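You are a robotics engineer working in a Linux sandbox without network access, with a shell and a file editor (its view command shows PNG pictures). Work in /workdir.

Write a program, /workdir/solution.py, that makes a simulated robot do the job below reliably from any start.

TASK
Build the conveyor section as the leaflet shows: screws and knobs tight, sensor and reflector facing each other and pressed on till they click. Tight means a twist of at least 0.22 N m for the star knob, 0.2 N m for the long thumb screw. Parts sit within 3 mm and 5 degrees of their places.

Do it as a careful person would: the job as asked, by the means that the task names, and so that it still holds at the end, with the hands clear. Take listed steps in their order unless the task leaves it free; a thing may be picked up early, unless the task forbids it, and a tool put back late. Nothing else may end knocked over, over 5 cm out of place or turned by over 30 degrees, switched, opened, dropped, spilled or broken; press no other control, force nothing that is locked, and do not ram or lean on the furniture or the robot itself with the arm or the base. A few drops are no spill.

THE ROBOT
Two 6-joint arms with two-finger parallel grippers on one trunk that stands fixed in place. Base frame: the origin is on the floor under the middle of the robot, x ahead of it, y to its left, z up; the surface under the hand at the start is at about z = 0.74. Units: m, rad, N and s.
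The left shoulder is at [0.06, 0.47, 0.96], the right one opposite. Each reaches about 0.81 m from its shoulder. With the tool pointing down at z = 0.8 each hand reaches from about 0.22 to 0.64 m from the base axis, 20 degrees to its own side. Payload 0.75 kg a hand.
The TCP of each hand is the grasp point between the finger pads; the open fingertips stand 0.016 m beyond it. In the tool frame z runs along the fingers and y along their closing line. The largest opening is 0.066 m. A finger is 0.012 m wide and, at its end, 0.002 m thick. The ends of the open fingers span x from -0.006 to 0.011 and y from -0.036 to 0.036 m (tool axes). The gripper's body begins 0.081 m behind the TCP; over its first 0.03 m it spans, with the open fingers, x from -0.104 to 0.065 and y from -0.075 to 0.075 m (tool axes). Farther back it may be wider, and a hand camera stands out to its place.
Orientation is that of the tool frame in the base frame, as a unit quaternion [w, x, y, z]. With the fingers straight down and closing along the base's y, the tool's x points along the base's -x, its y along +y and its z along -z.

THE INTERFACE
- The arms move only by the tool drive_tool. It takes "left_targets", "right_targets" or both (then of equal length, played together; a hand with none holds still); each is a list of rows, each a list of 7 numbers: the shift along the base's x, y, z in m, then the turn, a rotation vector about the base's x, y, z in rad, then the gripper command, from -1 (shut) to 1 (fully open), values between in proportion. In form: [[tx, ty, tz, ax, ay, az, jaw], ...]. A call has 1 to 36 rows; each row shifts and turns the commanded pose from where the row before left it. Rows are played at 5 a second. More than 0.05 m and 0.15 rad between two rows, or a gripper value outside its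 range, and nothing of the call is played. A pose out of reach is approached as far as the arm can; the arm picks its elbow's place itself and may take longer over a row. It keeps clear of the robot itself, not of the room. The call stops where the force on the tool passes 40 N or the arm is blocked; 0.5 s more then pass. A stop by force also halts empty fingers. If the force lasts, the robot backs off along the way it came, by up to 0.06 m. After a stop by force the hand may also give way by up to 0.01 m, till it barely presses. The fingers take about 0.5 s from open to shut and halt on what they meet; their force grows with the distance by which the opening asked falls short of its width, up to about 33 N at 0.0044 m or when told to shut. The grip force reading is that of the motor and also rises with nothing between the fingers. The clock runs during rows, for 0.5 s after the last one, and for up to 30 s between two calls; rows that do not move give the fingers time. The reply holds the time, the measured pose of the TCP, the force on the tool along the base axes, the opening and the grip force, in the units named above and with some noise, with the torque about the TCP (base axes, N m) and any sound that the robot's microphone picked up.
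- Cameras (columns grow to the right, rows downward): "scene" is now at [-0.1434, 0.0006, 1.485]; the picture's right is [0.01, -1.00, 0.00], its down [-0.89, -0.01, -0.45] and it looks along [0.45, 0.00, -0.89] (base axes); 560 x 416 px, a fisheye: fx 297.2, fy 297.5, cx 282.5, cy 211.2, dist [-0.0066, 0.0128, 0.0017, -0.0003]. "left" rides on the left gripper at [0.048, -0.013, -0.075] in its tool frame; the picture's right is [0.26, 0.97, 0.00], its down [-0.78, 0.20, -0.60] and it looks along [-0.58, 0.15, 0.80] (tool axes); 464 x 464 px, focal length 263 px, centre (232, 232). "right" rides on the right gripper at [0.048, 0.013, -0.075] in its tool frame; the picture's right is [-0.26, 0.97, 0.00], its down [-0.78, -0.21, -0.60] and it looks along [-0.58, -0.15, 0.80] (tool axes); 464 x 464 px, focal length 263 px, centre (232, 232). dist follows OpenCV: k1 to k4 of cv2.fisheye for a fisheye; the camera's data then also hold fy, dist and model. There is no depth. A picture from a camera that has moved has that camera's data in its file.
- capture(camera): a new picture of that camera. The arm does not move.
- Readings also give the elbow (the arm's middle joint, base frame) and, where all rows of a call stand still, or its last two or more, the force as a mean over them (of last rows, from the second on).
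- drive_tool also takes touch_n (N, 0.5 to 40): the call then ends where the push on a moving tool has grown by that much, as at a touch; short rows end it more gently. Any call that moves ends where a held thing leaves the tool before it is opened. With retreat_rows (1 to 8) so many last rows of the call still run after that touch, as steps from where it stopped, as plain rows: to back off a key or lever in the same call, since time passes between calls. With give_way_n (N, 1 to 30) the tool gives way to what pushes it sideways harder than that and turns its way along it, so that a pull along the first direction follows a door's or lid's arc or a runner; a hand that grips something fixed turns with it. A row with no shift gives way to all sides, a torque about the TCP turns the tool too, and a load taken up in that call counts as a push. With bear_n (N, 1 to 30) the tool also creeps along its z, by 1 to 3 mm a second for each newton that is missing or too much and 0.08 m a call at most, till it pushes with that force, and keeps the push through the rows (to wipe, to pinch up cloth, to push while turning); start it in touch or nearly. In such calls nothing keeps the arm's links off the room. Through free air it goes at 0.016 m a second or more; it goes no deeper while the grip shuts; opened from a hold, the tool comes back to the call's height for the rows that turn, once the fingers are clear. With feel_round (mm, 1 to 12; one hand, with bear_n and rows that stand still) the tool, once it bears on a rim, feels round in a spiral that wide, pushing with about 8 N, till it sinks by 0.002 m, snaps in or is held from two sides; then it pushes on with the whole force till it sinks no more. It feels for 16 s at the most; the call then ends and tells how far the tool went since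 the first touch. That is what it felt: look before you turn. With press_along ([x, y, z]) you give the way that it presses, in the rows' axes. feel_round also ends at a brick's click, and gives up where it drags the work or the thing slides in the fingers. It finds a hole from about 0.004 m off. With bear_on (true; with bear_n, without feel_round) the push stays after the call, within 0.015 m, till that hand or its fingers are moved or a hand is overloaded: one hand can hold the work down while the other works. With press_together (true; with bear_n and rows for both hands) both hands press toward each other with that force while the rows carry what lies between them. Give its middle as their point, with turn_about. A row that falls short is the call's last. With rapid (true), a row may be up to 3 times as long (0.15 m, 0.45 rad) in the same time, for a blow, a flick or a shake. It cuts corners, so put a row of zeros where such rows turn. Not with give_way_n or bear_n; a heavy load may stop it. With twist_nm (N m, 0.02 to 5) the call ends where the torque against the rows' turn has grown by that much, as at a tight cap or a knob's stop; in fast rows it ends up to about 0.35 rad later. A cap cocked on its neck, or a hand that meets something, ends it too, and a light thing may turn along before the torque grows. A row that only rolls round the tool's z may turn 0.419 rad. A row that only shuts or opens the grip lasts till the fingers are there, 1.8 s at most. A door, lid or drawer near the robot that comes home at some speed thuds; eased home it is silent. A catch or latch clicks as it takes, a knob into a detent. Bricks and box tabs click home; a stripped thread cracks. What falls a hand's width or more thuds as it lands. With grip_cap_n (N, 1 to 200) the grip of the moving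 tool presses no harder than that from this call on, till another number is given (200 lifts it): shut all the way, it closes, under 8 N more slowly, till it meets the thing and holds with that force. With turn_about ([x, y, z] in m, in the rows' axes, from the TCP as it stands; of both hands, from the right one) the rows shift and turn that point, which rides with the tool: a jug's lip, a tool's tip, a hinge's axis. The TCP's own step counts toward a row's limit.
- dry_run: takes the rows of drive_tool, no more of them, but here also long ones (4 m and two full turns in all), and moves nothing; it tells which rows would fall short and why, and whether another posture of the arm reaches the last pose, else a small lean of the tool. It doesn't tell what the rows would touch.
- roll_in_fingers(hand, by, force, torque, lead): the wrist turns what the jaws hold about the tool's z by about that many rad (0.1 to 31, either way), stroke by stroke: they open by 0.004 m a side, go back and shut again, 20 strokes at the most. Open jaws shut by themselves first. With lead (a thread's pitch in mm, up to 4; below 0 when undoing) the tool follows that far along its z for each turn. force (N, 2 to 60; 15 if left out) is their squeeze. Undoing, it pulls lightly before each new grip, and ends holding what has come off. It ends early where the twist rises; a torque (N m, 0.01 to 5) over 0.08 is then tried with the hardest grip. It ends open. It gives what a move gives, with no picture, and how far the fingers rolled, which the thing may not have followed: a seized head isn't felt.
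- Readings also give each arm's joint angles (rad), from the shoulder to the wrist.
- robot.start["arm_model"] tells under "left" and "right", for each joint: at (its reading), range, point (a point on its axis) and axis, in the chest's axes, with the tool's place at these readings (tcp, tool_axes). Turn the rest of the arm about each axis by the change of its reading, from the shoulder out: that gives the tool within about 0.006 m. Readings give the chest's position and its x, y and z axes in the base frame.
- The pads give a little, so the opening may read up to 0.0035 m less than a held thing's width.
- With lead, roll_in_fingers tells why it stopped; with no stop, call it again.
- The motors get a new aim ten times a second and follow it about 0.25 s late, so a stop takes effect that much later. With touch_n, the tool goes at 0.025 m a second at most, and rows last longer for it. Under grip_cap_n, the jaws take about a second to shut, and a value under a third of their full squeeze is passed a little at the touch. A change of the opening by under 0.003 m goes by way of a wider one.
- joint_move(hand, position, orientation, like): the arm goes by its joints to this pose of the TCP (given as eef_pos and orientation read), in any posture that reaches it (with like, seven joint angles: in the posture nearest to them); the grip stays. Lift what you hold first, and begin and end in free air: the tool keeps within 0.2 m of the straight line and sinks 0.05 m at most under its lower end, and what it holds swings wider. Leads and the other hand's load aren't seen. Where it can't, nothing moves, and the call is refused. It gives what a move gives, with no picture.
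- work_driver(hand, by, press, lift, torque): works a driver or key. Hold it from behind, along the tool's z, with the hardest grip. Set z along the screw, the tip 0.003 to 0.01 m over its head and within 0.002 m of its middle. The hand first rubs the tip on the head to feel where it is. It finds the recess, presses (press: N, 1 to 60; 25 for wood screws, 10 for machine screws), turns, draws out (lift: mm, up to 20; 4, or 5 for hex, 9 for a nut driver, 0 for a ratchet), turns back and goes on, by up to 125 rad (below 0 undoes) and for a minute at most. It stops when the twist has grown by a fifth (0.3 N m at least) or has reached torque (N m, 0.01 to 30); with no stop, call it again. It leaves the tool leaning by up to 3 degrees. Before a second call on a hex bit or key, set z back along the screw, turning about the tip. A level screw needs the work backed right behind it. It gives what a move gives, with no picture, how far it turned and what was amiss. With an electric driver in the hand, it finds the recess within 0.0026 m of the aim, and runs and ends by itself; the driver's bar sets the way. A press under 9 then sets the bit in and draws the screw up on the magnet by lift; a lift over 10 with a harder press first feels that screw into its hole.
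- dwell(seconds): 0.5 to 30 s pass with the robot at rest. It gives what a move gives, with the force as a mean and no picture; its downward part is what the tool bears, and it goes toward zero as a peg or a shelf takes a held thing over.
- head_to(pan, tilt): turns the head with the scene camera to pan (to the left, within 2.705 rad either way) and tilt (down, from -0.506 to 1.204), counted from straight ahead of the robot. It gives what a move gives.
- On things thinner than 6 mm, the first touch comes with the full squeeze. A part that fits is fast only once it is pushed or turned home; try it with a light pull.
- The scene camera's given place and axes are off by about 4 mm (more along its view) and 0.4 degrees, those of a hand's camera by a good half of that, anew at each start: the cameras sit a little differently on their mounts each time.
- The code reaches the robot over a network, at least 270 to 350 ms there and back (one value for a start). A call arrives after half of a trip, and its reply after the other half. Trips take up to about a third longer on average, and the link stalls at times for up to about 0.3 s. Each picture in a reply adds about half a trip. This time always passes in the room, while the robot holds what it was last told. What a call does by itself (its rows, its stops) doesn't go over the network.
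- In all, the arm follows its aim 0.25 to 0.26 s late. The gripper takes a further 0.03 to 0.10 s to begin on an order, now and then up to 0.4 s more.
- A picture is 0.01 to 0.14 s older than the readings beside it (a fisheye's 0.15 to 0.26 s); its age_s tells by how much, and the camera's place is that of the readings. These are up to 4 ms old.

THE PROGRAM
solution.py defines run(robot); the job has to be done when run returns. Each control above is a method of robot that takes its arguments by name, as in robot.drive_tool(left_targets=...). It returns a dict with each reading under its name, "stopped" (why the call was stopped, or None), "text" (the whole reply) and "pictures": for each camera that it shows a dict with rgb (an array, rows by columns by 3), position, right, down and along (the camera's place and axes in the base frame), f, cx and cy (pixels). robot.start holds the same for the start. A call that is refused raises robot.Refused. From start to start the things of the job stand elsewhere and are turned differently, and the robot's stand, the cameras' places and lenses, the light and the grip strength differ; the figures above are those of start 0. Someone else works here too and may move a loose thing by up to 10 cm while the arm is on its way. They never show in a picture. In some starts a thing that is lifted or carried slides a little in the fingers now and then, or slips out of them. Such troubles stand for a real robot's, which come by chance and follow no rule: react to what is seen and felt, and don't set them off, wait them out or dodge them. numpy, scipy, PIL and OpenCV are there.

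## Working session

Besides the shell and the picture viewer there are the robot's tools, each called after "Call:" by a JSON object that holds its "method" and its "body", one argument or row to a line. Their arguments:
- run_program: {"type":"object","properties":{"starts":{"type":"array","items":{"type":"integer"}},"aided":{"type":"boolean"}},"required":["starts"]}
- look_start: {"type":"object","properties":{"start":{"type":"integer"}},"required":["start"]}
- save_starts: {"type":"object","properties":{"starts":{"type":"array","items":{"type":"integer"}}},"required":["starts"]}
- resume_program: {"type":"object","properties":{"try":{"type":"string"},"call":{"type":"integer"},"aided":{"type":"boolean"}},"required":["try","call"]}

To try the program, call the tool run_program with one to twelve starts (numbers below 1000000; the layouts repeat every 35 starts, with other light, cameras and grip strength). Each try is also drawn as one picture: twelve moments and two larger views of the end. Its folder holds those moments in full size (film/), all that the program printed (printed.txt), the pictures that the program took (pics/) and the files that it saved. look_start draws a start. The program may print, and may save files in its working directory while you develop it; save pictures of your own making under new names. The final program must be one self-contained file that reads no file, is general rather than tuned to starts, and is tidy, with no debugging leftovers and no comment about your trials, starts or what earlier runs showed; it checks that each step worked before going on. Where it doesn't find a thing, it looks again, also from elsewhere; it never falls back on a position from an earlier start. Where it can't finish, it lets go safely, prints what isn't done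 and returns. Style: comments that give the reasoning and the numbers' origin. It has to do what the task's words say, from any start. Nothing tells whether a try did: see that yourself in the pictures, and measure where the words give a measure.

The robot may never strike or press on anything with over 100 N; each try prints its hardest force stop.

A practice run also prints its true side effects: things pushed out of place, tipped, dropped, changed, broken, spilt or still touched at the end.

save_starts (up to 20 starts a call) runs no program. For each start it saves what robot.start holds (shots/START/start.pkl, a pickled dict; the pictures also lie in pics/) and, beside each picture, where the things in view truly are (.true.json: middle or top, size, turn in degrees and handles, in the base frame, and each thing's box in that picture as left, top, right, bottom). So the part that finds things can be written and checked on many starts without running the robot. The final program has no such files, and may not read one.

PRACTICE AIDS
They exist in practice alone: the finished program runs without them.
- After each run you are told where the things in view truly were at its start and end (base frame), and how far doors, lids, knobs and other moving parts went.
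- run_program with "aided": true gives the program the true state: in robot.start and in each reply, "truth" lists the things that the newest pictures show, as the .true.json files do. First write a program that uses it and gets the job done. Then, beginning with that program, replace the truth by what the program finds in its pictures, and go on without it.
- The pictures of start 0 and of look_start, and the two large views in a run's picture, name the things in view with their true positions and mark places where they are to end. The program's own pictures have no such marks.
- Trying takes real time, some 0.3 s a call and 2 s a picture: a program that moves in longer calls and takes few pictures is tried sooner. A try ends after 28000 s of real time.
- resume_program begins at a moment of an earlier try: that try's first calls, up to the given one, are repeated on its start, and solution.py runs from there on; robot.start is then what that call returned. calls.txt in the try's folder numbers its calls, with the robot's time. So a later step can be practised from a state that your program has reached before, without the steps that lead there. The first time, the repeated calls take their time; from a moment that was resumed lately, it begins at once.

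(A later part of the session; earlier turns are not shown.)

```bash
cd /workdir; cat src/p8_job.py
```

```text
# ---------------------------------------------------------------- the job

# seat: the part's pose on the frame, as in the leaflet. entry: how far above it the part first meets its hole's rim.
Place = namedtuple("Place", "name kind seat entry")
# head: how high it is gripped. travel: from the thread's first turn till it is home. twist: what the task asks.
Thread = namedtuple("Thread", "head width travel twist")
THREADS = {SCREW: Thread(0.065, 0.025, 0.0076, 0.2), KNOB: Thread(0.0195, 0.035, 0.0085, 0.22)}
PITCH = 1.25 * MM  # both threads are M8
STROKE = 2.85  # the wrist turns from minus to plus this angle
UPRIGHT_REACH = 0.582
STIFFNESS = 80  # of the joints, in N m per rad
RAIL_TOP = WALL_TOP + 22


def leaflet_places(far):
    """All places in the leaflet's order. far is the sign of the frame's y on the side away from the robot."""
    across = rot(EZ * 90 * DEG)
    sides = ((far, "far"), (-far, "near"))
    places = [Place(f"roller {k + 1}", ROLLER, at(x, 0, AXLE_Z, across), 0.0143) for k, x in enumerate(SLOTS[::far])]
    places += [Place("end stop", STOP, at(HOLE_X, 0, PLATE_TOP), 0)]
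    places += [Place(f"{name} thumb screw", SCREW, at(HOLE_X, m * HOLE_Y, PLATE_TOP), 0.008) for m, name in sides]
    places += [Place(f"{name} rail", RAIL, at(STUD, m * WALL_Y, WALL_TOP), 0.034) for m, name in sides]
    places += [Place(f"{name} star knob", KNOB, at(STUD, m * WALL_Y, STUD_TOP - 1.5), 0.0015) for m, name in sides]
    eyes = {-1: Place("light sensor", SENSOR, at(SENSOR_PIN, -WALL_Y, RAIL_TOP, across), 0.012),
            1: Place("reflector", REFLECTOR, at(SENSOR_PIN, WALL_Y, RAIL_TOP, across.T), 0.012)}
    return places + [eyes[m] for m, _ in sides]


def dragged(F, site, step):
    """The frame's poses while a point of it is drawn by step over the table. It turns about its centre of
    friction, 20 mm toward the end plate, like a body whose feet are 0.15 m from there (fitted to trial pulls)."""
    poses = [F]
    for _ in range(5):
        centre = carry(F, (0.02, 0, 0))
        n = np.cross(EZ, carry(F, site) - centre)
        slide = step / 5 - n * (n @ step / 5) / (0.15 ** 2 + n @ n)
        F = shifted(swivelled(F, centre, EZ * (n @ slide) / 0.15 ** 2), slide)
        poses.append(F)
    return poses


def drag_force(poses, grasp):
    """The frame begins to slide at 15 to 19 N."""
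    return 15 * unit((poses[-1] @ grasp - poses[0] @ grasp)[:3, 3])


class Job(Hands):
    def __init__(self, robot):
        super().__init__(Rig(robot))
        self.places, self.fitted, self.tight = [], {}, set()  # fitted and tight go by the places' names
        self.stalls = dict.fromkeys(SIGN, 0)  # how often each arm has failed to move the frame
        self.slack = 0.001  # how far a screw or knob may be beyond UPRIGHT_REACH
        self.hunts = 0  # counted so that each looks from other sides

    # -- step 1: the frame

    def awkwardness(self, F, owners):
        """What a pose of the frame costs in handovers, and how far the screws and knobs are beyond an upright hand."""
        points = carry(F, [place.seat[:3, 3] for place in self.places])[:, :2]
        reach = np.array([np.linalg.norm(points - arm.shoulder[:2], axis=1) for arm in self.arms])
        own = reach[owners, np.arange(len(points))]
        turned = np.array([place.kind in (SCREW, KNOB) for place in self.places])
        limits = np.array([UPRIGHT_REACH if place.kind is KNOB else 0.68 for place in self.places])
        return ramp(own - limits, -0.03, 0).sum(), reach.min(0)[turned].max() - UPRIGHT_REACH

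    def plan_pull(self):
        """The pull that brings the screws and studs within reach of an upright hand with the least ado:
        (arm, grasp, the frame's poses on the way, the loose parts that have to go first)."""
        F = self.rig.frame
        loose = [t for t in self.things if t.seat is None]
        fixed = GRID[self.blocked() | cells_under((t.shape, t.T) for t in loose if not t.kind.grasps)][::3]
        fixed = fixed[(np.abs(fixed - F[:2, 3]) < (0.4, 0.45)).all(1)]
        fixed = fixed[(np.abs((fixed - F[:2, 3]) @ F[:2, :2]) > FRAME.bounds[1][:2] + 0.008).any(1)]
        skins = [(t, carry(t.T, t.shape.skin)[:, :2]) for t in loose if t.kind.grasps]

        def touches(poses, points, margin):
            return any((np.abs((points - T[:2, 3]) @ T[:2, :2]) < FRAME.bounds[1][:2] + margin).all(1).any() for T in poses)

        owners = self.owners()
        wall = -WALL_Y * np.sign(F[0, 1])
        options = []
        for u, dx, dy in product((-123, -73, -23, 27, 77, 108), np.arange(-0.24, 0.03, 0.01), np.arange(-0.18, 0.181, 0.012)):
            site = np.array([u, wall, 35]) * MM  # the pads are below the slots
            poses = dragged(F, site, np.array([dx, dy, 0]))
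            handovers, beyond = self.awkwardness(poses[-1], owners)
            askew = abs(wrap(2 * heading(poses[-1]) + math.pi)) / 2
            options.append((handovers + 200 * max(beyond + 0.012, 0) + 10 * (beyond > -0.005) + 8 * math.hypot(dx, dy) + 6 * askew, site, poses))
        best = (np.inf,)
        for cost, site, poses in sorted(options, key=lambda o: o[0]):
            if cost > best[0]:
                break
            if touches(poses[1:], fixed, 0.007):
                continue
            in_way = [t for t, points in skins if touches(poses[1:], points, 0.008)
                      or touches(poses[-1:], points, 0.075 if t.kind is RAIL else 0.015)]  # room for the hand
            cost += sum(1.5 + 4 * (t.kind is ROLLER) for t in in_way) + 1.5 * touches(poses[-1:], fixed, 0.018)
            for arm, yaw, lean in product(self.arms, (0, 180), range(-42, 43, 7)) if cost < best[0] else ():
                R = rot(EZ * yaw * DEG) @ DOWN @ rot(EY * lean * DEG)
                grasp = pose(R, site - R @ PAD)
                strains = [strain(arm, raised(T @ grasp, up)) for T in (F, poses[-1]) for up in (0, 0.04)]
                if None in strains:
                    continue
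                J = forward(arm.shoulder, inverse(arm.shoulder, F @ grasp))[1][:3]
                lead = norm(J @ J.T @ drag_force(poses, grasp)) / STIFFNESS  # at 60 mm the arm counts as blocked
                total = cost + 0.5 * max(strains) + 25 * lead + 200 * max(lead - 0.04, 0) + 3 * self.stalls[arm.side]
                solids = [(t.shape, t.T) for t in self.things if t not in in_way] + [(FRAME, F)]
                if total < best[0] and cramp(F @ grasp, 0.04, solids) < 0.65:
                    best = (total, arm, grasp, poses, in_way)
                    say("   lead %.0f" % (lead / MM), arm.side, "%.1f" % total)
        if len(best) == 1 or self.awkwardness(best[3][-1], owners)[1] > self.awkwardness(F, owners)[1] - 0.003:
            raise Trouble("there is no room to bring the frame within reach")
        say("pull", "%.1f" % best[0], best[1].side, best[2][:3, 3], F[:2, 3], "to", best[3][-1][:2, 3], "%.0f" % (heading(best[3][-1]) / DEG), self.awkwardness(best[3][-1], owners), [t.name for t in best[4]])
        return best[1:]

    def owners(self):
        """For each place, the index of the arm on whose side its part lies. Rails can go to either side."""
        owners = []
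        for place in self.places:
            ys = [t.centre[1] for t in self.things if t.kind is place.kind]
            owners.append(int(np.mean(ys) < 0) if ys and place.kind is not RAIL else 0)
        return owners

    def pull(self, arm, grasp, poses):
        self.use(arm)
        arm.set_jaws(0.04)
        self.go(arm, raised(poses[0] @ grasp, 0.045))
        seen = self.sight_frame(self.look(arm))
        if seen is None:
            raise Trouble("the frame is no longer where it was")
        arm.settle(raised(seen @ grasp, 0.045), 0.002)
        stopped = arm.move(seen @ grasp, 0.06)
        if stopped or abs(arm.grip(0) - 0.021) > 0.005:
            raise Trouble("the fingers did not get hold of the frame's wall")
        arm.grip_width = arm.width()
        # The soft joints have to be aimed ahead to bring up the force, and further if the frame still falls short.
        force = drag_force(poses, grasp)
        stops = [inverse(arm.shoulder, T @ grasp) for T in poses]
        aims = stops[:1] + [q + force @ forward(arm.shoulder, q)[1][:3] / STIFFNESS for q in stops]
        for _ in range(2):
            path = [a + (b - a) * s for a, b in zip(aims, aims[1:]) for s in np.arange(1, 5) / 4]
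            stopped = arm.follow(path + path[-1:], free=False)
            short = gap(poses[-1] @ grasp, arm.tool())[:3] @ unit(force)
            say("  pulled", stopped, mmdeg(gap(arm.tool(), poses[-1] @ grasp)), arm.reading("wrist_force"))
            self.stalls[arm.side] += bool(stopped)
            if stopped or short < 0.008:
                break
            aims = [aims[-1], inverse(arm.shoulder, shifted(forward(arm.shoulder, aims[-1])[0], short * unit(force)))]
        reached = min(poses, key=lambda T: norm(gap(arm.tool(), T @ grasp)[:3]))
        self.rig.frame_moved(0.009, 0.05, shifted(reached, gap(arm.tool(), reached @ grasp)[:3] * (1, 1, 0)))
        self.let_go(arm, 0.05 * EZ)
        self.check_frame()
        say("  frame", self.rig.frame[:2, 3], "%.1f" % (heading(self.rig.frame) / DEG), self.awkwardness(self.rig.frame, self.owners()))

    def way_later(self, kind, T, F, limit=6.0):
        """A way to take a part up from T when its turn comes, with the frame standing at F; None if it is hemmed in."""
        built = takewhile(lambda place: place.kind is not kind, self.places)
        station = Station(kind, T, [(FRAME, F)] + [(place.kind.shape, F @ place.seat) for place in built], True)
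        return next(filter(None, (station.way(arm, grasp, limit) for grasp in kind.grasps for arm in self.arms)), None)

    def bring_frame_near(self):
        """Screws and knobs can only be turned by an upright hand, which does not reach as far as the frame stands."""
        self.slack = 0.006  # it is not pulled at again for what the arm's reach has to spare
        for _ in range(5):
            if self.awkwardness(self.rig.frame, self.owners())[1] < 0:
                return
            arm, grasp, poses, in_way = self.plan_pull()
            end = shifted(poses[-1], 0.008 * unit(drag_force(poses, grasp)))  # a pull may go that much too far
            in_way += [t for t in self.things if t.seat is None and t.kind not in (ROLLER, BLOCK, LEAFLET) and t not in in_way
                       and norm(t.centre - end[:3, 3]) < 0.3 and not self.way_later(t.kind, t.T, end)]
            for thing in sorted(in_way, key=lambda t: t.centre[0]):
                self.inspect(thing)
                goal = poses[-1] @ next(p.seat for p in self.places if p.kind is thing.kind)
                places = self.free_places(thing, swept(poses, 0.02))
                # It goes where the hand that will fit it reaches with ease, or else the hand that is nearest.
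                if not any(self.shift(thing, [(cost + 3 * max(abs(norm(T[:2, 3] - hand.shoulder[:2]) - 0.39) - 0.09, 0)
                                               + 0.3 * norm(T[:2, 3] - thing.centre[:2]), T) for cost, T in places],
                                      lambda start, limit: self.way_later(start.kind, start.T, end, limit), 6)
                           for hand in (self.nearest_arm(goal[:3, 3]), self.nearest_arm(thing.centre))):
                    raise Trouble(f"no place was found to put the {thing.name} out of the way")
            self.pull(arm, grasp, poses)
        raise Trouble("the frame could not be brought within reach")

    # -- steps 2 to 7: what all parts have in common

    def align(self, arm, seat, rise):
        """Holds the part over its seat, seeing both in one picture. Gives the tool's pose for the part when seated."""
        goal, checked = None, False
        for _ in range(4):
            if goal is None:
                self.go(arm, raised(self.rig.frame @ seat @ inv(arm.held), rise + 0.004))
            seen = self.sight_frame(self.see_held(arm))
            if seen is None and not checked:
                self.rig.frame_moved(0.006, 0.02)
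                self.go(arm, viewpoint(arm, self.rig.frame[:3, 3], 0.3))
                if self.sight_frame(self.see_held(arm)) is None:
                    raise Trouble("the frame is no longer where it was")
                goal, checked = None, True
                continue
            seen = self.rig.frame if seen is None else seen
            last, goal = goal, seen @ seat @ inv(arm.held)
            say("  align", mmdeg(gap(seen @ seat, arm.tool() @ arm.held)), "lean %.0f" % (angle_between(goal[:3, 2], -EZ) / DEG))
            arm.settle(raised(goal, rise + 0.002 * (last is None)), 0.7 * MM, 2)
            if last is not None and norm(gap(goal, last)[:3]) < 1.2 * MM:
                break
        if goal is None:
            raise Trouble("the frame could not be made out")
        return goal

    def landings(self, arm, goal, entry, count, within=np.inf, doubt=1.2 * MM):
        """Sets the held part down on its rim again and again, and yields the tool's offset from the goal each time.
        The joints stick, so it lands a millimetre or so off its aim and cannot be slid. The readings tell where it
        landed, and the next aim is the likeliest spot that is left. Only landings within a distance
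        of their aim are yielded; that distance grows by a tenth each time."""
        steps = np.arange(-6, 6.1, 0.25) * MM
        spots = np.stack(np.meshgrid(steps, steps), -1).reshape(-1, 2)
        odds, bias = np.exp(-0.5 * (spots ** 2).sum(1) / doubt ** 2), np.zeros(2)
        for k in range(count):
            aim = spots[np.argmax(odds)]
            target = shifted(goal, np.r_[aim + bias, entry])
            stopped = arm.follow([inverse(arm.shoulder, raised(target, z * MM)) for z in (4, 4, 2, 0, -2.5, -5, -6.5)], free=False)
            if stopped or not arm.holds():
                raise Trouble(f"the {arm.thing.name} could not be set down ({stopped or 'it slipped'})")
            error = gap(arm.tool(), goal)[:3]
            say("   peck", k, aim / MM, mmdeg(gap(arm.tool(), goal)))
            bias += 0.4 * (aim - error[:2])
            if norm(aim - error[:2]) < within * (1 + 0.1 * k):
                yield error
                odds *= 1 - 0.85 * np.exp(-0.5 * ((spots - error[:2]) ** 2).sum(1) / (0.7 * MM) ** 2)

    def insert(self, arm, seat, entry):
        """Gets the held part into its holes and down on its seat. Gives the tool's pose there."""
        for count, doubt in ((10, 1.2), (16, 2.1), (24, 3.0)):
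            goal = self.align(arm, seat, entry + 0.003)
            for error in self.landings(arm, goal, entry, count, doubt=doubt * MM):
                if error[2] < entry - 0.0027:
                    goal = shifted(goal, error * (1, 1, 0))
                    arm.move(raised(goal, -0.003), 0.03, free=False)
                    say("  down", mmdeg(gap(arm.tool(), goal)), arm.reading("wrist_force"))
                    if gap(arm.tool(), goal)[2] < 0.003 and arm.holds():
< truncated lines 241-254 >
....frame @ seat, distance, arm) if distance else self.look(arm)
            seen = self.sight_frame(view)
            thing.T = (self.rig.frame if seen is None else seen) @ seat
            starts, tilt = spins(thing.T, EZ, thing.kind.lobes), 2
            if thing.kind is STOP:  # it lies flat, but may have slid
                starts, tilt = starts + search(view, thing.shape, thing.T, 0.012, np.arange(-15, 16, 3) * DEG), 0.5
            if thing.kind is SCREW:  # till its thread has caught, it can lean by 7 degrees in the stop's hole
                starts += [S for turn in np.arange(8) * math.pi / 4 for S in spins(thing.T, rot(EZ * turn) @ EX, (4, 8))]
            found = max((fit(view, thing.shape, T, spread((2.5, 2.5, 1), (tilt, tilt, 4))) for T in starts), key=lambda f: f.score)
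            self.rig.note("seated " + thing.name, view, found, thing)
            if seen is None:
                self.check_frame()
            elif found.score > 0.5 * arm.keenness:
                return seat @ inv(thing.T) @ found.T
        self.lose(thing)

    def fit_part(self, place):
        if place.kind is SCREW:
            self.check_stop(self.fitted["end stop"])
        goal = self.rig.frame @ place.seat
        spare = sorted(self.spare_parts(place.kind), key=lambda t: norm(t.centre - goal[:3, 3]))[:2]
        # A roller for a slot that its hand cannot reach is passed on by way of a nearer slot.
        earlier = [self.fitted[p.name] for p in self.places[:self.places.index(place)] if p.kind is place.kind is ROLLER]
        relays = earlier * (self.nearest_arm(spare[0].centre) is not self.nearest_arm(goal[:3, 3]))
        thing = next((t for t in spare + relays if self.plan(self.station(t), self.station(t, goal), place.kind is KNOB, 5)), spare[0])
        self.fitted = {name: t for name, t in self.fitted.items() if t is not thing}
        arm = self.fetch(thing, place.seat, upright=place.kind is KNOB)
        seat = inv(self.rig.frame) @ self.best_goal(arm, self.rig.frame @ place.seat)
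        {STOP: self.lay_stop, SCREW: self.stand_screw, KNOB: self.start_knob,
         SENSOR: self.press_on, REFLECTOR: self.press_on}.get(place.kind, self.drop_in)(arm, thing, seat, place.entry)
        self.fitted[place.name] = thing

    def spare_parts(self, kind):
        return [t for t in self.things if t.kind is kind and t not in self.fitted.values()]

    # -- and what is their own

    def drop_in(self, arm, thing, seat, entry):
        """Rollers and rails."""
        self.insert(arm, seat, entry)
        self.let_go(arm)
        self.see_seated(arm, thing, seat)

    def lay_stop(self, arm, thing, seat, entry):
        """Nothing guides the stop, so it is let go once it has landed close to its aim."""
        goal = self.align(arm, seat, 0.004)
        next(self.landings(arm, goal, entry, 14, 0.6 * MM), None)
        self.let_go(arm)
        thing.seat = seat
        self.check_stop(thing)

    def check_stop(self, stop):
        """The screws need the stop's holes nearly over their threads. Until one stands in it, it can be laid anew."""
        seat = at(HOLE_X, 0, PLATE_TOP)
        seen = self.see_seated(self.nearest_arm((self.rig.frame @ seat)[:3, 3]), stop, stop.seat, (0.18, 0.24, 0.21))
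        stop.seat = flat(*seen[:2, 3], heading(seen), seat[2, 3])
        off = max(norm(carry(stop.seat, hole) - carry(seat, hole)) for hole in np.outer((-1, 1), EY) * HOLE_Y * MM)
        say("  stop off %.1f" % (off / MM))
        if off > 4 * MM and len(self.spare_parts(SCREW)) == 2:
            self.fitted.pop("end stop", None)
            raise Trouble(f"the end stop lies {off / MM:.1f} mm off its holes")

    def stand_screw(self, arm, thing, seat, entry):
        """The screw stands in the stop's hole until it is gripped anew from above. If that hole is off
        the thread, the screw's tip draws the stop along."""
        stop = self.fitted["end stop"]
        off = seat[:3, 3] - carry(stop.seat, (0, seat[1, 3], 0))
        share = min(1.0, 0.5 * MM / max(norm(off), 1e-9))  # the hole has 0.5 mm of play
        goal = self.insert(arm, shifted(seat, -off * (1 - share)), entry)
        if norm(off) > 1.5 * MM:
            goal = shifted(goal, self.rig.frame[:3, :3] @ off)
            arm.move(raised(arm.tool(), 0.002), free=False)
            arm.settle(raised(goal, 0.002), 0.8 * MM, 3)
            arm.move(raised(goal, -0.003), 0.03, free=False)
            say("  drawn", off / MM, mmdeg(gap(arm.tool(), goal)))
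        self.let_go(arm, -0.035 * arm.tool()[:3, 2])
        self.see_seated(arm, thing, seat)

    def start_knob(self, arm, thing, seat, entry):
        """The knob would fall off the stud, so it is held until a light pull shows that the thread has caught."""
        seat = min(spins(seat, EZ, range(0, 360, 4)),
                   key=lambda S: abs(inverse(arm.shoulder, self.rig.frame @ S @ inv(arm.held))[5] + STROKE - 0.1))
        for _ in range(2):
            goal = self.align(arm, seat, entry + 0.004)
            if norm(arm.held[:2, 3]) > 2.5 * MM or angle_between(arm.held[:3, 2], -EZ) > 3 * DEG:
                raise Trouble("the star knob has slid off the wrist's axis")
            for error in self.landings(arm, goal, entry, 8, 1.1 * MM):
                stopped = arm.roll(STROKE, twist_nm=0.3)
                say("   knob", stopped, mmdeg(gap(arm.tool(), goal))[:3], arm.held[:2, 3] / MM, self.rig.heard.strip())
                if not arm.tug():
                    arm.grip(arm.grip_width + SPARE)
                    arm.thing, thing.seat = None, raised(seat, -PITCH)
                    return
                arm.roll(inverse(arm.shoulder, goal)[5])
        raise Trouble("the star knob's thread would not catch")

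    def press_on(self, arm, thing, seat, entry):
        """The sensor and the reflector. They are never pulled at, since a light pull takes them off again."""
        self.rig.heard = ""
        goal = self.insert(arm, seat, entry)
        for depth in (6, 10, 15):
            if "snap" not in self.rig.heard:
                arm.follow([inverse(arm.shoulder, raised(goal, -depth * MM))] * 2, free=False)
        if "snap" not in self.rig.heard:
            raise Trouble(f"the {thing.name} did not click")
        self.let_go(arm)
        turn = gap(self.see_seated(arm, thing, seat), seat)[5]
        say("  eye", self.rig.heard.split(), "%.1f" % (turn / DEG))
        if "pop" in self.rig.heard.rpartition("snap")[2] or abs(turn) > 4 * DEG:
            raise Trouble(f"the {thing.name} is not fast and square on its pin")

    def take_head(self, arm, thing, thread):
        """Grips the head of a screw or knob over its thread, with the wrist turned back for a stroke."""
        def upright(lean=np.zeros(3)):
            head = carry(self.rig.frame @ shifted(thing.seat, lean), (0, 0, thread.head))
            return pose(rot(EZ * (arm.azimuth(head) + STROKE)) @ DOWN, head + EZ * PAD[2])

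        def round_head():
            off = gap(arm.tool(), upright())[:3]
            return norm(off[:2]) < 3 * MM and abs(off[2]) < 6 * MM

        lean, ready = np.zeros(3), False
        if round_head():
            arm.reset_aim()
            arm.grip(thread.width + SPARE)
            if gap(arm.tool(), upright())[2] < -1.5 * MM:  # much lower, the fingertips would sweep the stop's wall
                arm.move(at_height(arm.tool(), upright()[2, 3] + MM))
            ready = round_head() and not arm.roll(-STROKE, twist_nm=0.3)
        if not ready:
            # Slipping fingers walk off sideways, and turning back there would sweep the frame along.
            if norm(gap(arm.tool(), upright())[:3]) < 0.025:
                arm.grip_width = OPEN
                self.let_go(arm, 0.03 * EZ)
            arm.set_jaws(thread.width + SPARE)
            self.go(arm, raised(upright(), 0.03))
            seen = self.see_seated(arm, thing, thing.seat)
            lean = (carry(seen, (0, 0, thread.head)) - carry(thing.seat, (0, 0, thread.head))) * (1, 1, 0)
            if norm(lean) < 3 * MM:  # that is as likely the camera's error, so the difference is split
                thing.seat, lean = shifted(thing.seat, lean / 2), np.zeros(3)
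            arm.set_jaws(thread.width + SPARE)
            self.go(arm, raised(upright(lean), 0.03))
            arm.settle(raised(upright(lean), 0.03), 1.2 * MM, 2)
            if arm.move(upright(lean), 0.06):
                raise Trouble(f"the fingers met something on the way down to the {thing.name}")
        arm.settle(upright(lean), 1.5 * MM, 2)
        say("   straddle", mmdeg(gap(arm.tool(), upright(lean)))[:3], "lean", lean / MM, ready)
        reading = arm.grip(0)
        if abs(reading + 0.0015 - thread.width) > 0.005:
            raise Trouble(f"the grip on the {thing.name} closed to {reading / MM:.0f} mm")
        if lean.any():
            arm.move(upright(), 0.03, free=False)

    def tighten(self, place):
        """Turns a screw or knob stroke by stroke until the measured twist is over what the task asks."""
        thing, thread = self.fitted[place.name], THREADS[place.kind]
        arm = self.nearest_arm((self.rig.frame @ thing.seat)[:3, 3])
        self.use(arm)
        home, stopped, twists = place.seat[2, 3] - thread.travel, False, [0.0]
        wanted = thread.twist + 0.08  # the reading's noise is 0.025 N m
        for stroke in range(18):
            self.take_head(arm, thing, thread)
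            start, gripped = arm.joints()[5], arm.tool()
            if not stopped:
                # A stop comes a quarter of a second late, so the last turns are made slowly.
                step = 0.42 if thing.seat[2, 3] - home > 3 * MM else 0.12
                arm.follow([inverse(arm.shoulder, raised(gripped, -0.002))], free=False)
                stopped = arm.roll(min(STROKE, start + 35.5 * step), step, twist_nm=0.16)
            say("%6.1f stroke" % self.rig.last["t"], stroke, "w %.1f" % (arm.width() / MM), "turned %.2f" % (arm.joints()[5] - start), "%.2f" % arm.twist(), mmdeg(gap(arm.tool(), gripped))[:3], arm.reading("wrist_force"), stopped and stopped[:40], self.rig.heard.strip())
            if stopped and norm(gap(arm.tool(), gripped)[:2]) < 3 * MM:
                twists.append(arm.bear_round(wanted))
                stopped = twists[-1] > 0.14
            thing.seat = raised(thing.seat, -min(PITCH * (arm.joints()[5] - start) / (2 * math.pi), thing.seat[2, 3] - home))
            if twists[-1] >= wanted or sum(twist >= thread.twist for twist in twists) == 2:  # or the grip bears no more
                break
        arm.grip_width = thread.width + 0.01
        self.let_go(arm)
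        if max(twists) < thread.twist:
            del self.fitted[place.name]
            thing.seat = pose(thing.seat[:3, :3], place.seat[:3, 3])
            raise Trouble(f"the {thing.name} turns without getting tight")
        say("  tight, left %.1f" % ((thing.seat[2, 3] - home) / MM))
        self.tight.add(place.name)
        self.see_seated(arm, thing, thing.seat)

    # -- the order of things

    def prepare(self):
        for arm in self.arms:
            arm.reset_aim()
            self.park(arm)
        self.find_frame()
        from_head = self.rig.frame
        for arm in self.arms:
            self.calibrate(arm)
        self.head_fix = self.rig.frame @ inv(from_head)
        for thing in self.things:
            thing.T = self.head_fix @ thing.T
        self.places = leaflet_places(int(np.sign(self.rig.frame[0, 1])))
        self.seek(list(STOCK))

    def find_again(self, kinds):
        """A part that is not on the bench may have fallen on the frame."""
        self.seek(kinds)
        self.hunts += 1
        for kind in kinds:
            spots = [self.lost_at.get(kind)] + list(carry(self.rig.frame, [(0.09, 0, 0), (-0.09, 0, 0)]))
            for spot in spots:
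                if self.missing(kind) and spot is not None:
                    self.hunt(kind, spot, 0.6 * math.sin(2 * self.hunts))
        if any(self.missing(kind) for kind in kinds):
            raise Trouble("it was not found")

    def next_step(self):
        """The first thing in the leaflet's order that is not done: (its name, a method, its arguments), or None.
        Both screws are stood in their holes before either is tightened, while the stop can still shift."""
        if not self.places:
            return "finding the parts", self.prepare, ()
        if lost := [kind for kind in STOCK if self.missing(kind) and kind is not BLOCK]:
            return f"looking for the {lost[0].name}", self.find_again, (lost,)
        self.fitted = {name: t for name, t in self.fitted.items() if t in self.things and t.seat is not None}
        for place in self.places:
            for earlier in self.places[:self.places.index(place)]:
                waits = earlier.kind is place.kind is SCREW and place.name not in self.fitted
                if earlier.kind in (SCREW, KNOB) and earlier.name not in self.tight and not waits:
                    return f"tightening the {earlier.name}", self.tighten, (earlier,)
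            if place.name not in self.fitted:
                if self.awkwardness(self.rig.frame, self.owners())[1] > self.slack:
                    return "bringing the frame near", self.bring_frame_near, ()
                return f"fitting the {place.name}", self.fit_part, (place,)
        return None

    def work(self):
        failures = {}
        while step := self.next_step():
            name, method, arguments = step
            checkpoint(self, name)
            try:
                method(*arguments)
            except Trouble as trouble:
                print(f"While {name}: {trouble}.")
                say("TROUBLE", name, trouble)
                failures[name] = failures.get(name, 0) + 1
                for _ in range(3):
                    try:
                        self.recover()
                        if "frame" in str(trouble) and self.places:
                            self.check_frame()
                        break
                    except Trouble as further:
                        print(f"Then: {further}.")
                        say("TROUBLE then", further)
                if failures[name] == 6 or any(arm.thing for arm in self.arms):
                    break
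        try:
            for arm in self.arms:
                if arm.thing:  # it is lowered till it rests on something
                    arm.move(at_height(arm.tool(), TABLE + 0.019), 0.05, free=False, touch_n=5)
                    self.let_go(arm)
            self.use(None)
        except Trouble as trouble:
            print(f"While drawing the arm back: {trouble}.")
        left = [p.name for p in self.places if p.name not in self.fitted or p.kind in (SCREW, KNOB) and p.name not in self.tight]
        print("The conveyor section is built." if self.places and not left else f"Not done: {', '.join(left) or 'anything'}.")


def run(robot):
    robot = Counted(robot)
    Job(robot).work()
```

```bash
cd /workdir; sed -n 236,258p src/p8_job.py; cat src/p7_hands.py
```

```text
                if error[2] < entry - 0.0027:
                    goal = shifted(goal, error * (1, 1, 0))
                    arm.move(raised(goal, -0.003), 0.03, free=False)
                    say("  down", mmdeg(gap(arm.tool(), goal)), arm.reading("wrist_force"))
                    if gap(arm.tool(), goal)[2] < 0.003 and arm.holds():
                        return goal
                    break
            arm.move(raised(goal, entry + 0.006), 0.04, free=False)
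            arm.reset_aim()
            self.rig.frame_moved(0.0015, 0.005)
        raise Trouble(f"the {arm.thing.name} would not go into its place")

    def see_seated(self, arm, thing, seat, distances=(0, 0.2, 0.25)):
        """Measures a released part against the frame in one picture; gives its pose on the frame.
        A distance of 0 is the look from where the hand is."""
        thing.seat = seat
        self.rig.frame_moved(0.001, 0.003)
        for distance in distances:
            view = self.look_at(thing.kind, self.rig.frame @ seat, distance, arm) if distance else self.look(arm)
            seen = self.sight_frame(view)
            thing.T = (self.rig.frame if seen is None else seen) @ seat
            starts, tilt = spins(thing.T, EZ, thing.kind.lobes), 2
            if thing.kind is STOP:  # it lies flat, but may have slid

# ---------------------------------------------------------------- picking and placing

# approach: the tool's pose in the frame of the part as it lies; opening: of the fingers as they come down.
Way = namedtuple("Way", "cost approach opening")
Plan = namedtuple("Plan", "cost arm grasp approach opening")
Origin = namedtuple("Origin", "tool part on_frame")


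def strain(arm, T):
    """How awkward a tool pose is for the arm, or None if it cannot take it."""
    reach = arm.stretch(T)
    if not 0.22 < reach < 0.598:
        return None
    q = inverse(arm.shoulder, T)
    if (np.minimum(q - JOINT_LOW, JOINT_HIGH - q) < (0.15, 0.04, 0.15, 0.15, 0.15, 0.15)).any() or abs(q[3]) > 1.9 or q[4] < 0.25:
        return None
    return ((angle_between(T[:3, 2], -EZ) / 0.6) ** 2 + (max(reach - 0.57, 0) / 0.025) ** 2 + (q[5] / 4) ** 2
            + (max(q[1] - 1.07, 0) / 0.08) ** 2)


def easiest(arm, options, solids, limit=np.inf):
    """Of options (tool pose, opening, cost) the easiest that the hand can come down to, as (cost, index), or None."""
    ranked = []
    for k, (T, _, extra) in enumerate(options):
        low = strain(arm, T) if extra + (angle_between(T[:3, 2], -EZ) / 0.6) ** 2 < limit else None
        high = None if low is None else strain(arm, raised(T, 0.035))
        if high is not None:
            ranked.append((max(low, high) + extra, k))
    best = None
    for cost, k in sorted(ranked):
        if cost < limit:
            T, opening, _ = options[k]
            worst = cramp(T, opening, solids)
            if cost + worst < limit:
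                worst = max([worst] + [cramp(raised(T, up), opening, solids) for up in (0.012, 0.025, 0.04)])
            if cost + worst < limit:
                limit, best = cost + worst, (cost + worst, k)
    return best


def approaches(kind, T, grasp):
    """The ways to come at a lying part for a grasp, as options for easiest(). Far out, or beside something,
    the hand may have to come askew; the closing fingers then swivel the part on the table."""
    if kind is ROLLER:
        T = righted(kind, T)
    axis, rolls = {ROLLER: (EX, range(-36, 37, 6)), SCREW: (EZ, range(-36, 37, 6)), RAIL: (EX, range(-24, 25, 12)),
                   STOP: (EY, range(-24, 25, 12)), KNOB: (EZ, range(0, 360, 12))}.get(kind, (EZ, [0]))
    if kind is SCREW and abs(T[2, 2]) > 0.7:  # it stands
        rolls = range(0, 360, 12)
    pads, options = carry(T @ grasp.tool, PAD), []
    for roll, skew in product(rolls, grasp.skews):
        tool = T @ pose(rot(axis * roll * DEG)) @ grasp.tool
        if kind in (RAIL, STOP):
            tool = shifted(tool, pads - carry(tool, PAD))
        tool = swivelled(tool, carry(tool, PAD), EZ * skew * DEG)
        for spare in (SPARE, 0.007):
            opening = min(grasp.width + spare + abs(skew) * 0.55 * MM, OPEN)
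            tips = carry(tool, [(x, m * (opening / 2 + MM), 0.016) for x in (-0.002, 0.008) for m in (-1, 1)])
            # A shallower grip keeps the tips off the table.
            lift = np.clip(TABLE + 0.003 - tips[:, 2].min(), 0, 0.008 if kind is ROLLER else 0.003)
            cost = (abs(skew) + abs(roll) * (kind in (RAIL, STOP))) / 10 + 0.7 * (spare < SPARE) + 200 * lift
            options.append((raised(tool, lift), opening, cost))
    return options


def placings(kind, goal, tool, width):
    """The ways to put a part down at a goal, with the tool at this pose in the part's frame, as options for easiest()."""
    options = []
    for G in kind.alike(goal):
        fingers, cost = (G @ tool)[:3, 2], 0.0
        if goal[2, 3] > TABLE + 0.03 and kind in (SENSOR, REFLECTOR):  # a leaning hand cocks them on their pins
            cost = (angle_between(fingers, -EZ) / (12 * DEG)) ** 2
        if goal[2, 3] > TABLE + 0.03 and kind is SCREW:  # from the rollers' side the stop's wall hides the tip
            cost = 4 * max(unit(fingers[:2]) @ goal[:2, 0] - 0.3, 0)
        options.append((G @ tool, width + SPARE, cost))
    return options


class Station:
    """A pose at which a part is to be taken up or put down, and the easiest ways for the hands to be there."""

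    def __init__(self, kind, T, solids, taking):
        self.kind, self.T, self.taking, self.known = kind, T, taking, {}
        self.solids = solids + [(kind.shape, T)] * taking

    def way(self, arm, grasp, limit):
        tried, way = self.known.get((arm, id(grasp)), (0, None))
        if way is None and limit > tried and norm(self.T[:2, 3] - arm.shoulder[:2]) < 0.82:
            options = approaches(self.kind, self.T, grasp) if self.taking else placings(self.kind, self.T, grasp.tool, grasp.width)
            if choice := easiest(arm, options, self.solids, limit):
                way = Way(choice[0], inv(self.T) @ options[choice[1]][0], options[choice[1]][1])
            self.known[arm, id(grasp)] = limit, way
        return way if way and way.cost < limit else None


class Hands(Bench):
    """The picking up, carrying and setting down of parts."""

    def station(self, thing, T=None, taking=False):
        """Where a part now lies, to take it from, or else the given pose."""
        solids = self.solids(thing)
        return Station(thing.kind, thing.T if T is None else T, solids, taking or T is None)

    def plan(self, start, goal, upright=False, limit=20.0):
        """The easiest way to take a part from one station to another in one grip, or None."""
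        best = None
        ends = sorted((start, goal), key=lambda s: -len(s.known))  # what is known already is asked first
        for arm, grasp in product(self.arms, start.kind.grasps):
            if (upright and grasp.lean) or max(norm(s.T[:2, 3] - arm.shoulder[:2]) for s in ends) > 0.82:
                continue
            one = ends[0].way(arm, grasp, limit - grasp.cost)
            other = one and ends[1].way(arm, grasp, limit - grasp.cost - one.cost)
            if other:
                limit = one.cost + other.cost + grasp.cost
                best = Plan(limit, arm, grasp, *(one if ends[0] is start else other)[1:])
        return best

    def pick(self, thing, plan):
        arm, grasp = plan.arm, plan.grasp
        self.use(arm)
        arm.set_jaws(plan.opening)
        top = carry(thing.T, thing.shape.skin)[:, 2].max()
        rise = top + 0.008 - carry(thing.T @ plan.approach, hand_points(round(plan.opening / MM))[0])[:, 2].min()
        self.go(arm, raised(thing.T @ plan.approach, rise))
        if not self.locate(self.look(arm, thing), thing, 0.003, [0]):
            self.lose(thing)
        goal = thing.T @ plan.approach
        arm.settle(raised(goal, rise))
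        if arm.move(goal, speed=0.05):
            raise Trouble(f"the fingers met something on the way down to the {thing.name}")
        arm.settle(goal, 1.5 * MM, 1)
        held = inv(arm.tool()) @ goal @ inv(grasp.tool)
        # The closing pads square the part and centre it between them, but do not shift it along them.
        point = carry(grasp.tool, PAD) * ((0, 0, 1) if thing.kind in (KNOB, SCREW) else 1)
        held = shifted(held, carry(inv(arm.tool()) @ thing.T, point) * (1, 0, 1) - carry(held, point))
        reading = arm.grip(0)
        say("  grip %.1f of %.1f" % (reading / MM, grasp.width / MM), mmdeg(gap(arm.tool(), goal)))
        if abs(reading + 0.0015 - grasp.width) > 0.005:
            raise Trouble(f"the grip on the {thing.name} closed to {reading / MM:.0f} mm")
        arm.thing, arm.held, arm.gripped, arm.grip_width = thing, held, held, reading
        arm.origin = Origin(arm.tool(), thing.T, thing.seat is not None)
        thing.seat, thing.doubtful = None, False
        arm.move(raised(arm.tool(), 0.02), speed=0.05)
        self.see_held(arm)

    def see_held(self, arm):
        """Measures how a part sits in the fingers. It stays centred between the pads, but can slide and swing."""
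        thing = arm.thing
        view = self.look(arm, thing)
        if not arm.holds():
            raise Trouble(f"the {thing.name} slipped out of the fingers")
        axes, pads, expected = view.tool[:3, :3], carry(view.tool, PAD), view.tool @ arm.gripped
        lever = np.eye(6)
        lever[:3, 3:] = -np.cross(np.eye(3), expected[:3, 3] - pads).T
        tight, loose = (lever.T @ spread(shift, turn, axes) @ lever for shift, turn in
                        (((1, 0.5, 0.4), (0.3, 0.5, 1)), ((4, 0.5, 4), (0.3, 8, 1))))
        found = max((fit(view, thing.shape, T, tight, reaches=(10, 7, 5, 3, 2, 1.5, 1.5))
                     for T in spins(expected, EZ, thing.kind.lobes)), key=lambda f: f.score)
        if thing.kind is KNOB and found.count:  # it is gripped at any turn of its lobes
            arm.gripped = arm.gripped @ pose(rot(EZ * heading(inv(expected) @ found.T)))
        steps = np.arange(-10, 10.1, 1.25) * MM
        slides = np.array([axes @ (x, 0, z) for x in steps for z in steps])
        swings = [swivelled(found.T, pads, axes[:, 1] * swing * DEG) for swing in np.arange(-18, 18.1, 1.5)]

        def worth(f):  # a swing that shows a face edge-on makes several edges match one, so it has to earn its size
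            return f.score - 0.01 * abs(gap(f.T, expected)[3:] @ axes[:, 1]) / DEG

        slid = max((fit(view, thing.shape, T, loose, reaches=(4, 3, 2, 1.5, 1.5))
                    for T in best_slides([view], thing.shape, swings, slides, 4) + [found.T]), key=worth)
        thing.T = expected
        say("   slid? %.2f %.2f" % (found.score, slid.score), slid.count, slid.count and mmdeg(gap(inv(view.tool) @ slid.T, arm.gripped)))
        if worth(slid) > found.score + 0.11 and slid.count > 0.7 * found.count:
            found, arm.gripped = slid, inv(view.tool) @ slid.T
        self.rig.note("held " + thing.name, view, found, thing)
        if found.score > 0.4 * arm.keenness:
            thing.T = found.T
        arm.held = inv(view.tool) @ thing.T
        if thing.kind is KNOB:  # the hand is not to follow the turn of its lobes
            arm.held = arm.held @ pose(rot(EZ * -heading(KNOB.grasps[0].tool @ arm.held)))
        view.screens = view.screens + [(thing.shape, thing.T)]
        return view

    def best_goal(self, arm, goal):
        """Of the poses that come to the same as the goal, the one that is easiest for the held part."""
        options = placings(arm.thing.kind, goal, inv(arm.held), arm.grip_width)
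        choice = easiest(arm, options, self.solids(arm.thing)) or easiest(arm, options, [])
        if not choice:
            raise Trouble(f"the {arm.thing.name} cannot be brought there as it now sits in the fingers")
        return options[choice[1]][0] @ arm.held

    def let_go(self, arm, back=0.04 * EZ):
        """Takes the load off the arm first, or it would spring as the fingers open."""
        arm.reset_aim()
        arm.grip(arm.grip_width + SPARE)
        arm.thing = None
        arm.move(shifted(arm.tool(), back), speed=0.06, free=False)
        arm.reset_aim()

    def set_down(self, arm, tool, goal, on_frame):
        """Lowers the held part, with the tool at about this pose, till it rests as it would at its goal."""
        thing = arm.thing
        self.go(arm, raised(tool, 0.015))
        self.see_held(arm)
        bottom, lowest = (carry(T, thing.shape.skin)[:, 2].min() for T in (goal, tool @ arm.held))
        tool = shifted(tool, np.r_[(carry(goal, thing.shape.middle) - carry(tool @ arm.held, thing.shape.middle))[:2], bottom - lowest])
        arm.settle(raised(tool, 0.006), 1.2 * MM, 2)
        arm.move(raised(tool, -0.004), speed=0.03, free=False)
        say("  set down", mmdeg(gap(arm.tool() @ arm.held, goal)))
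        thing.T = righted(thing.kind, shifted(goal, gap(arm.tool(), tool)[:3] * (1, 1, 0)))
        thing.seat = inv(self.rig.frame) @ thing.T if on_frame else None
        self.let_go(arm)

    def shift(self, thing, places, onward=None, limit=20.0):
        """Moves a part to one of the first of these places (cost, pose): the one that it is easiest to take it to and,
        if onward is given, to take it on from with a plan that costs less than the limit. Tells whether there was one."""
        start, tried, best = self.station(thing), [], (np.inf, None, None)
        for _, T in sorted(places, key=lambda p: p[0]):
            if len(tried) == 100 or 0.2 * len(tried) + 1 > best[0]:
                break
            if all(norm(gap(T, other) * (1, 1, 1, 0.08, 0.08, 0.08)) > 0.03 for other in tried):
                tried.append(T)
                left = min(best[0] - 0.2 * len(tried), 20)
                plan = self.plan(start, self.station(thing, T), limit=left)
                then = plan and (onward(self.station(thing, T, taking=True), min(limit, left - plan.cost)) if onward else plan._replace(cost=0))
                if then:
                    best = (plan.cost + then.cost + 0.2 * len(tried), plan, T)
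        _, plan, T = best
        if plan:
            say("shift", thing.name, T[:3, 3], "%.0f" % (heading(T) / DEG), plan.arm.side, "%.2f" % plan.cost, len(tried))
            self.pick(thing, plan)
            goal = self.best_goal(plan.arm, T)
            self.set_down(plan.arm, goal @ inv(plan.arm.held), goal, on_frame=T[2, 3] > TABLE + 0.03)
        return plan is not None

    def fetch(self, thing, seat, upright=False):
        """Gets a part into a hand that can bring it to its seat, if need be by way of places in between."""
        arm = None
        for hop in range(3):
            self.inspect(thing, arm)
            goal = self.station(thing, self.rig.frame @ seat)
            plan = self.plan(self.station(thing), goal, upright)
            if plan and (plan.cost < 6 or hop):
                break
            places = [(0, self.rig.frame @ rail.seat @ at(x, 0, 22)) for rail in self.things for x in (-128, -55, 55, 128)
                      if thing.kind is KNOB and rail.kind is RAIL and rail.seat is not None]
            places += self.free_places(thing, swept([self.rig.frame], 0.02))
            giver, taker = (self.nearest_arm(point) for point in (thing.centre, goal.T[:3, 3]))
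            shared = [(cost + max(norm(T[:2, 3] - giver.shoulder[:2]), norm(T[:2, 3] - taker.shoulder[:2]) + 0.08 * upright, 0.42)
                       + 0.1 * norm(T[:2, 3] - goal.T[:2, 3]) + 9 * (upright and norm(T[:2, 3] - taker.shoulder[:2]) > 0.59), T)
                      for cost, T in places]
            easy = [(cost + abs(norm(T[:2, 3] - giver.shoulder[:2]) - 0.42), T) for cost, T in places]
            if self.shift(thing, shared, lambda start, limit: self.plan(start, goal, upright, limit), plan.cost - 1.5 if plan else 12):
                arm = taker
            elif plan or not self.shift(thing, easy):
                break
        if plan is None:
            raise Trouble(f"neither hand can bring the {thing.name} to its place")
        say("plan", thing.name, plan.arm.side, "%.2f" % plan.cost, plan.grasp.lean, "%.0f" % (plan.opening / MM))
        self.pick(thing, plan)
        return plan.arm

    def recover(self):
        """After a trouble: puts back what is still held, and gets the hand open and clear."""
        arm = self.busy
        if arm is None:
            return
        thing = arm.thing
        arm.reset_aim()
        if arm.holds() and arm.tug():
            arm.move(raised(arm.tool(), 0.032), speed=0.06, free=False)
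            arm.reset_aim()
            return self.set_down(arm, *arm.origin)
        fell, arm.thing = carry(arm.tool(), PAD), None
        arm.grip_width = max(arm.width(), arm.grip_width)
        self.let_go(arm)
        if thing:
            self.seek_near(thing, fell)


def righted(kind, T):
    """The same pose of a round part, turned about its axis to the way it is taken to lie."""
    if kind in (ROLLER, SCREW):
        return max(spins(T, EX if kind is ROLLER else EZ, range(0, 360, 2)), key=lambda S: S[2, :3] @ kind.rest[2, :3])
    return T


def swept(poses, margin):
    """The cells that the frame covers at any of these poses."""
    cells = np.zeros(GRID.shape[:2], bool)
    for T in poses:
        cells |= (np.abs((GRID - T[:2, 3]) @ T[:2, :2]) < FRAME.bounds[1][:2] + margin).all(2)
    return cells
```

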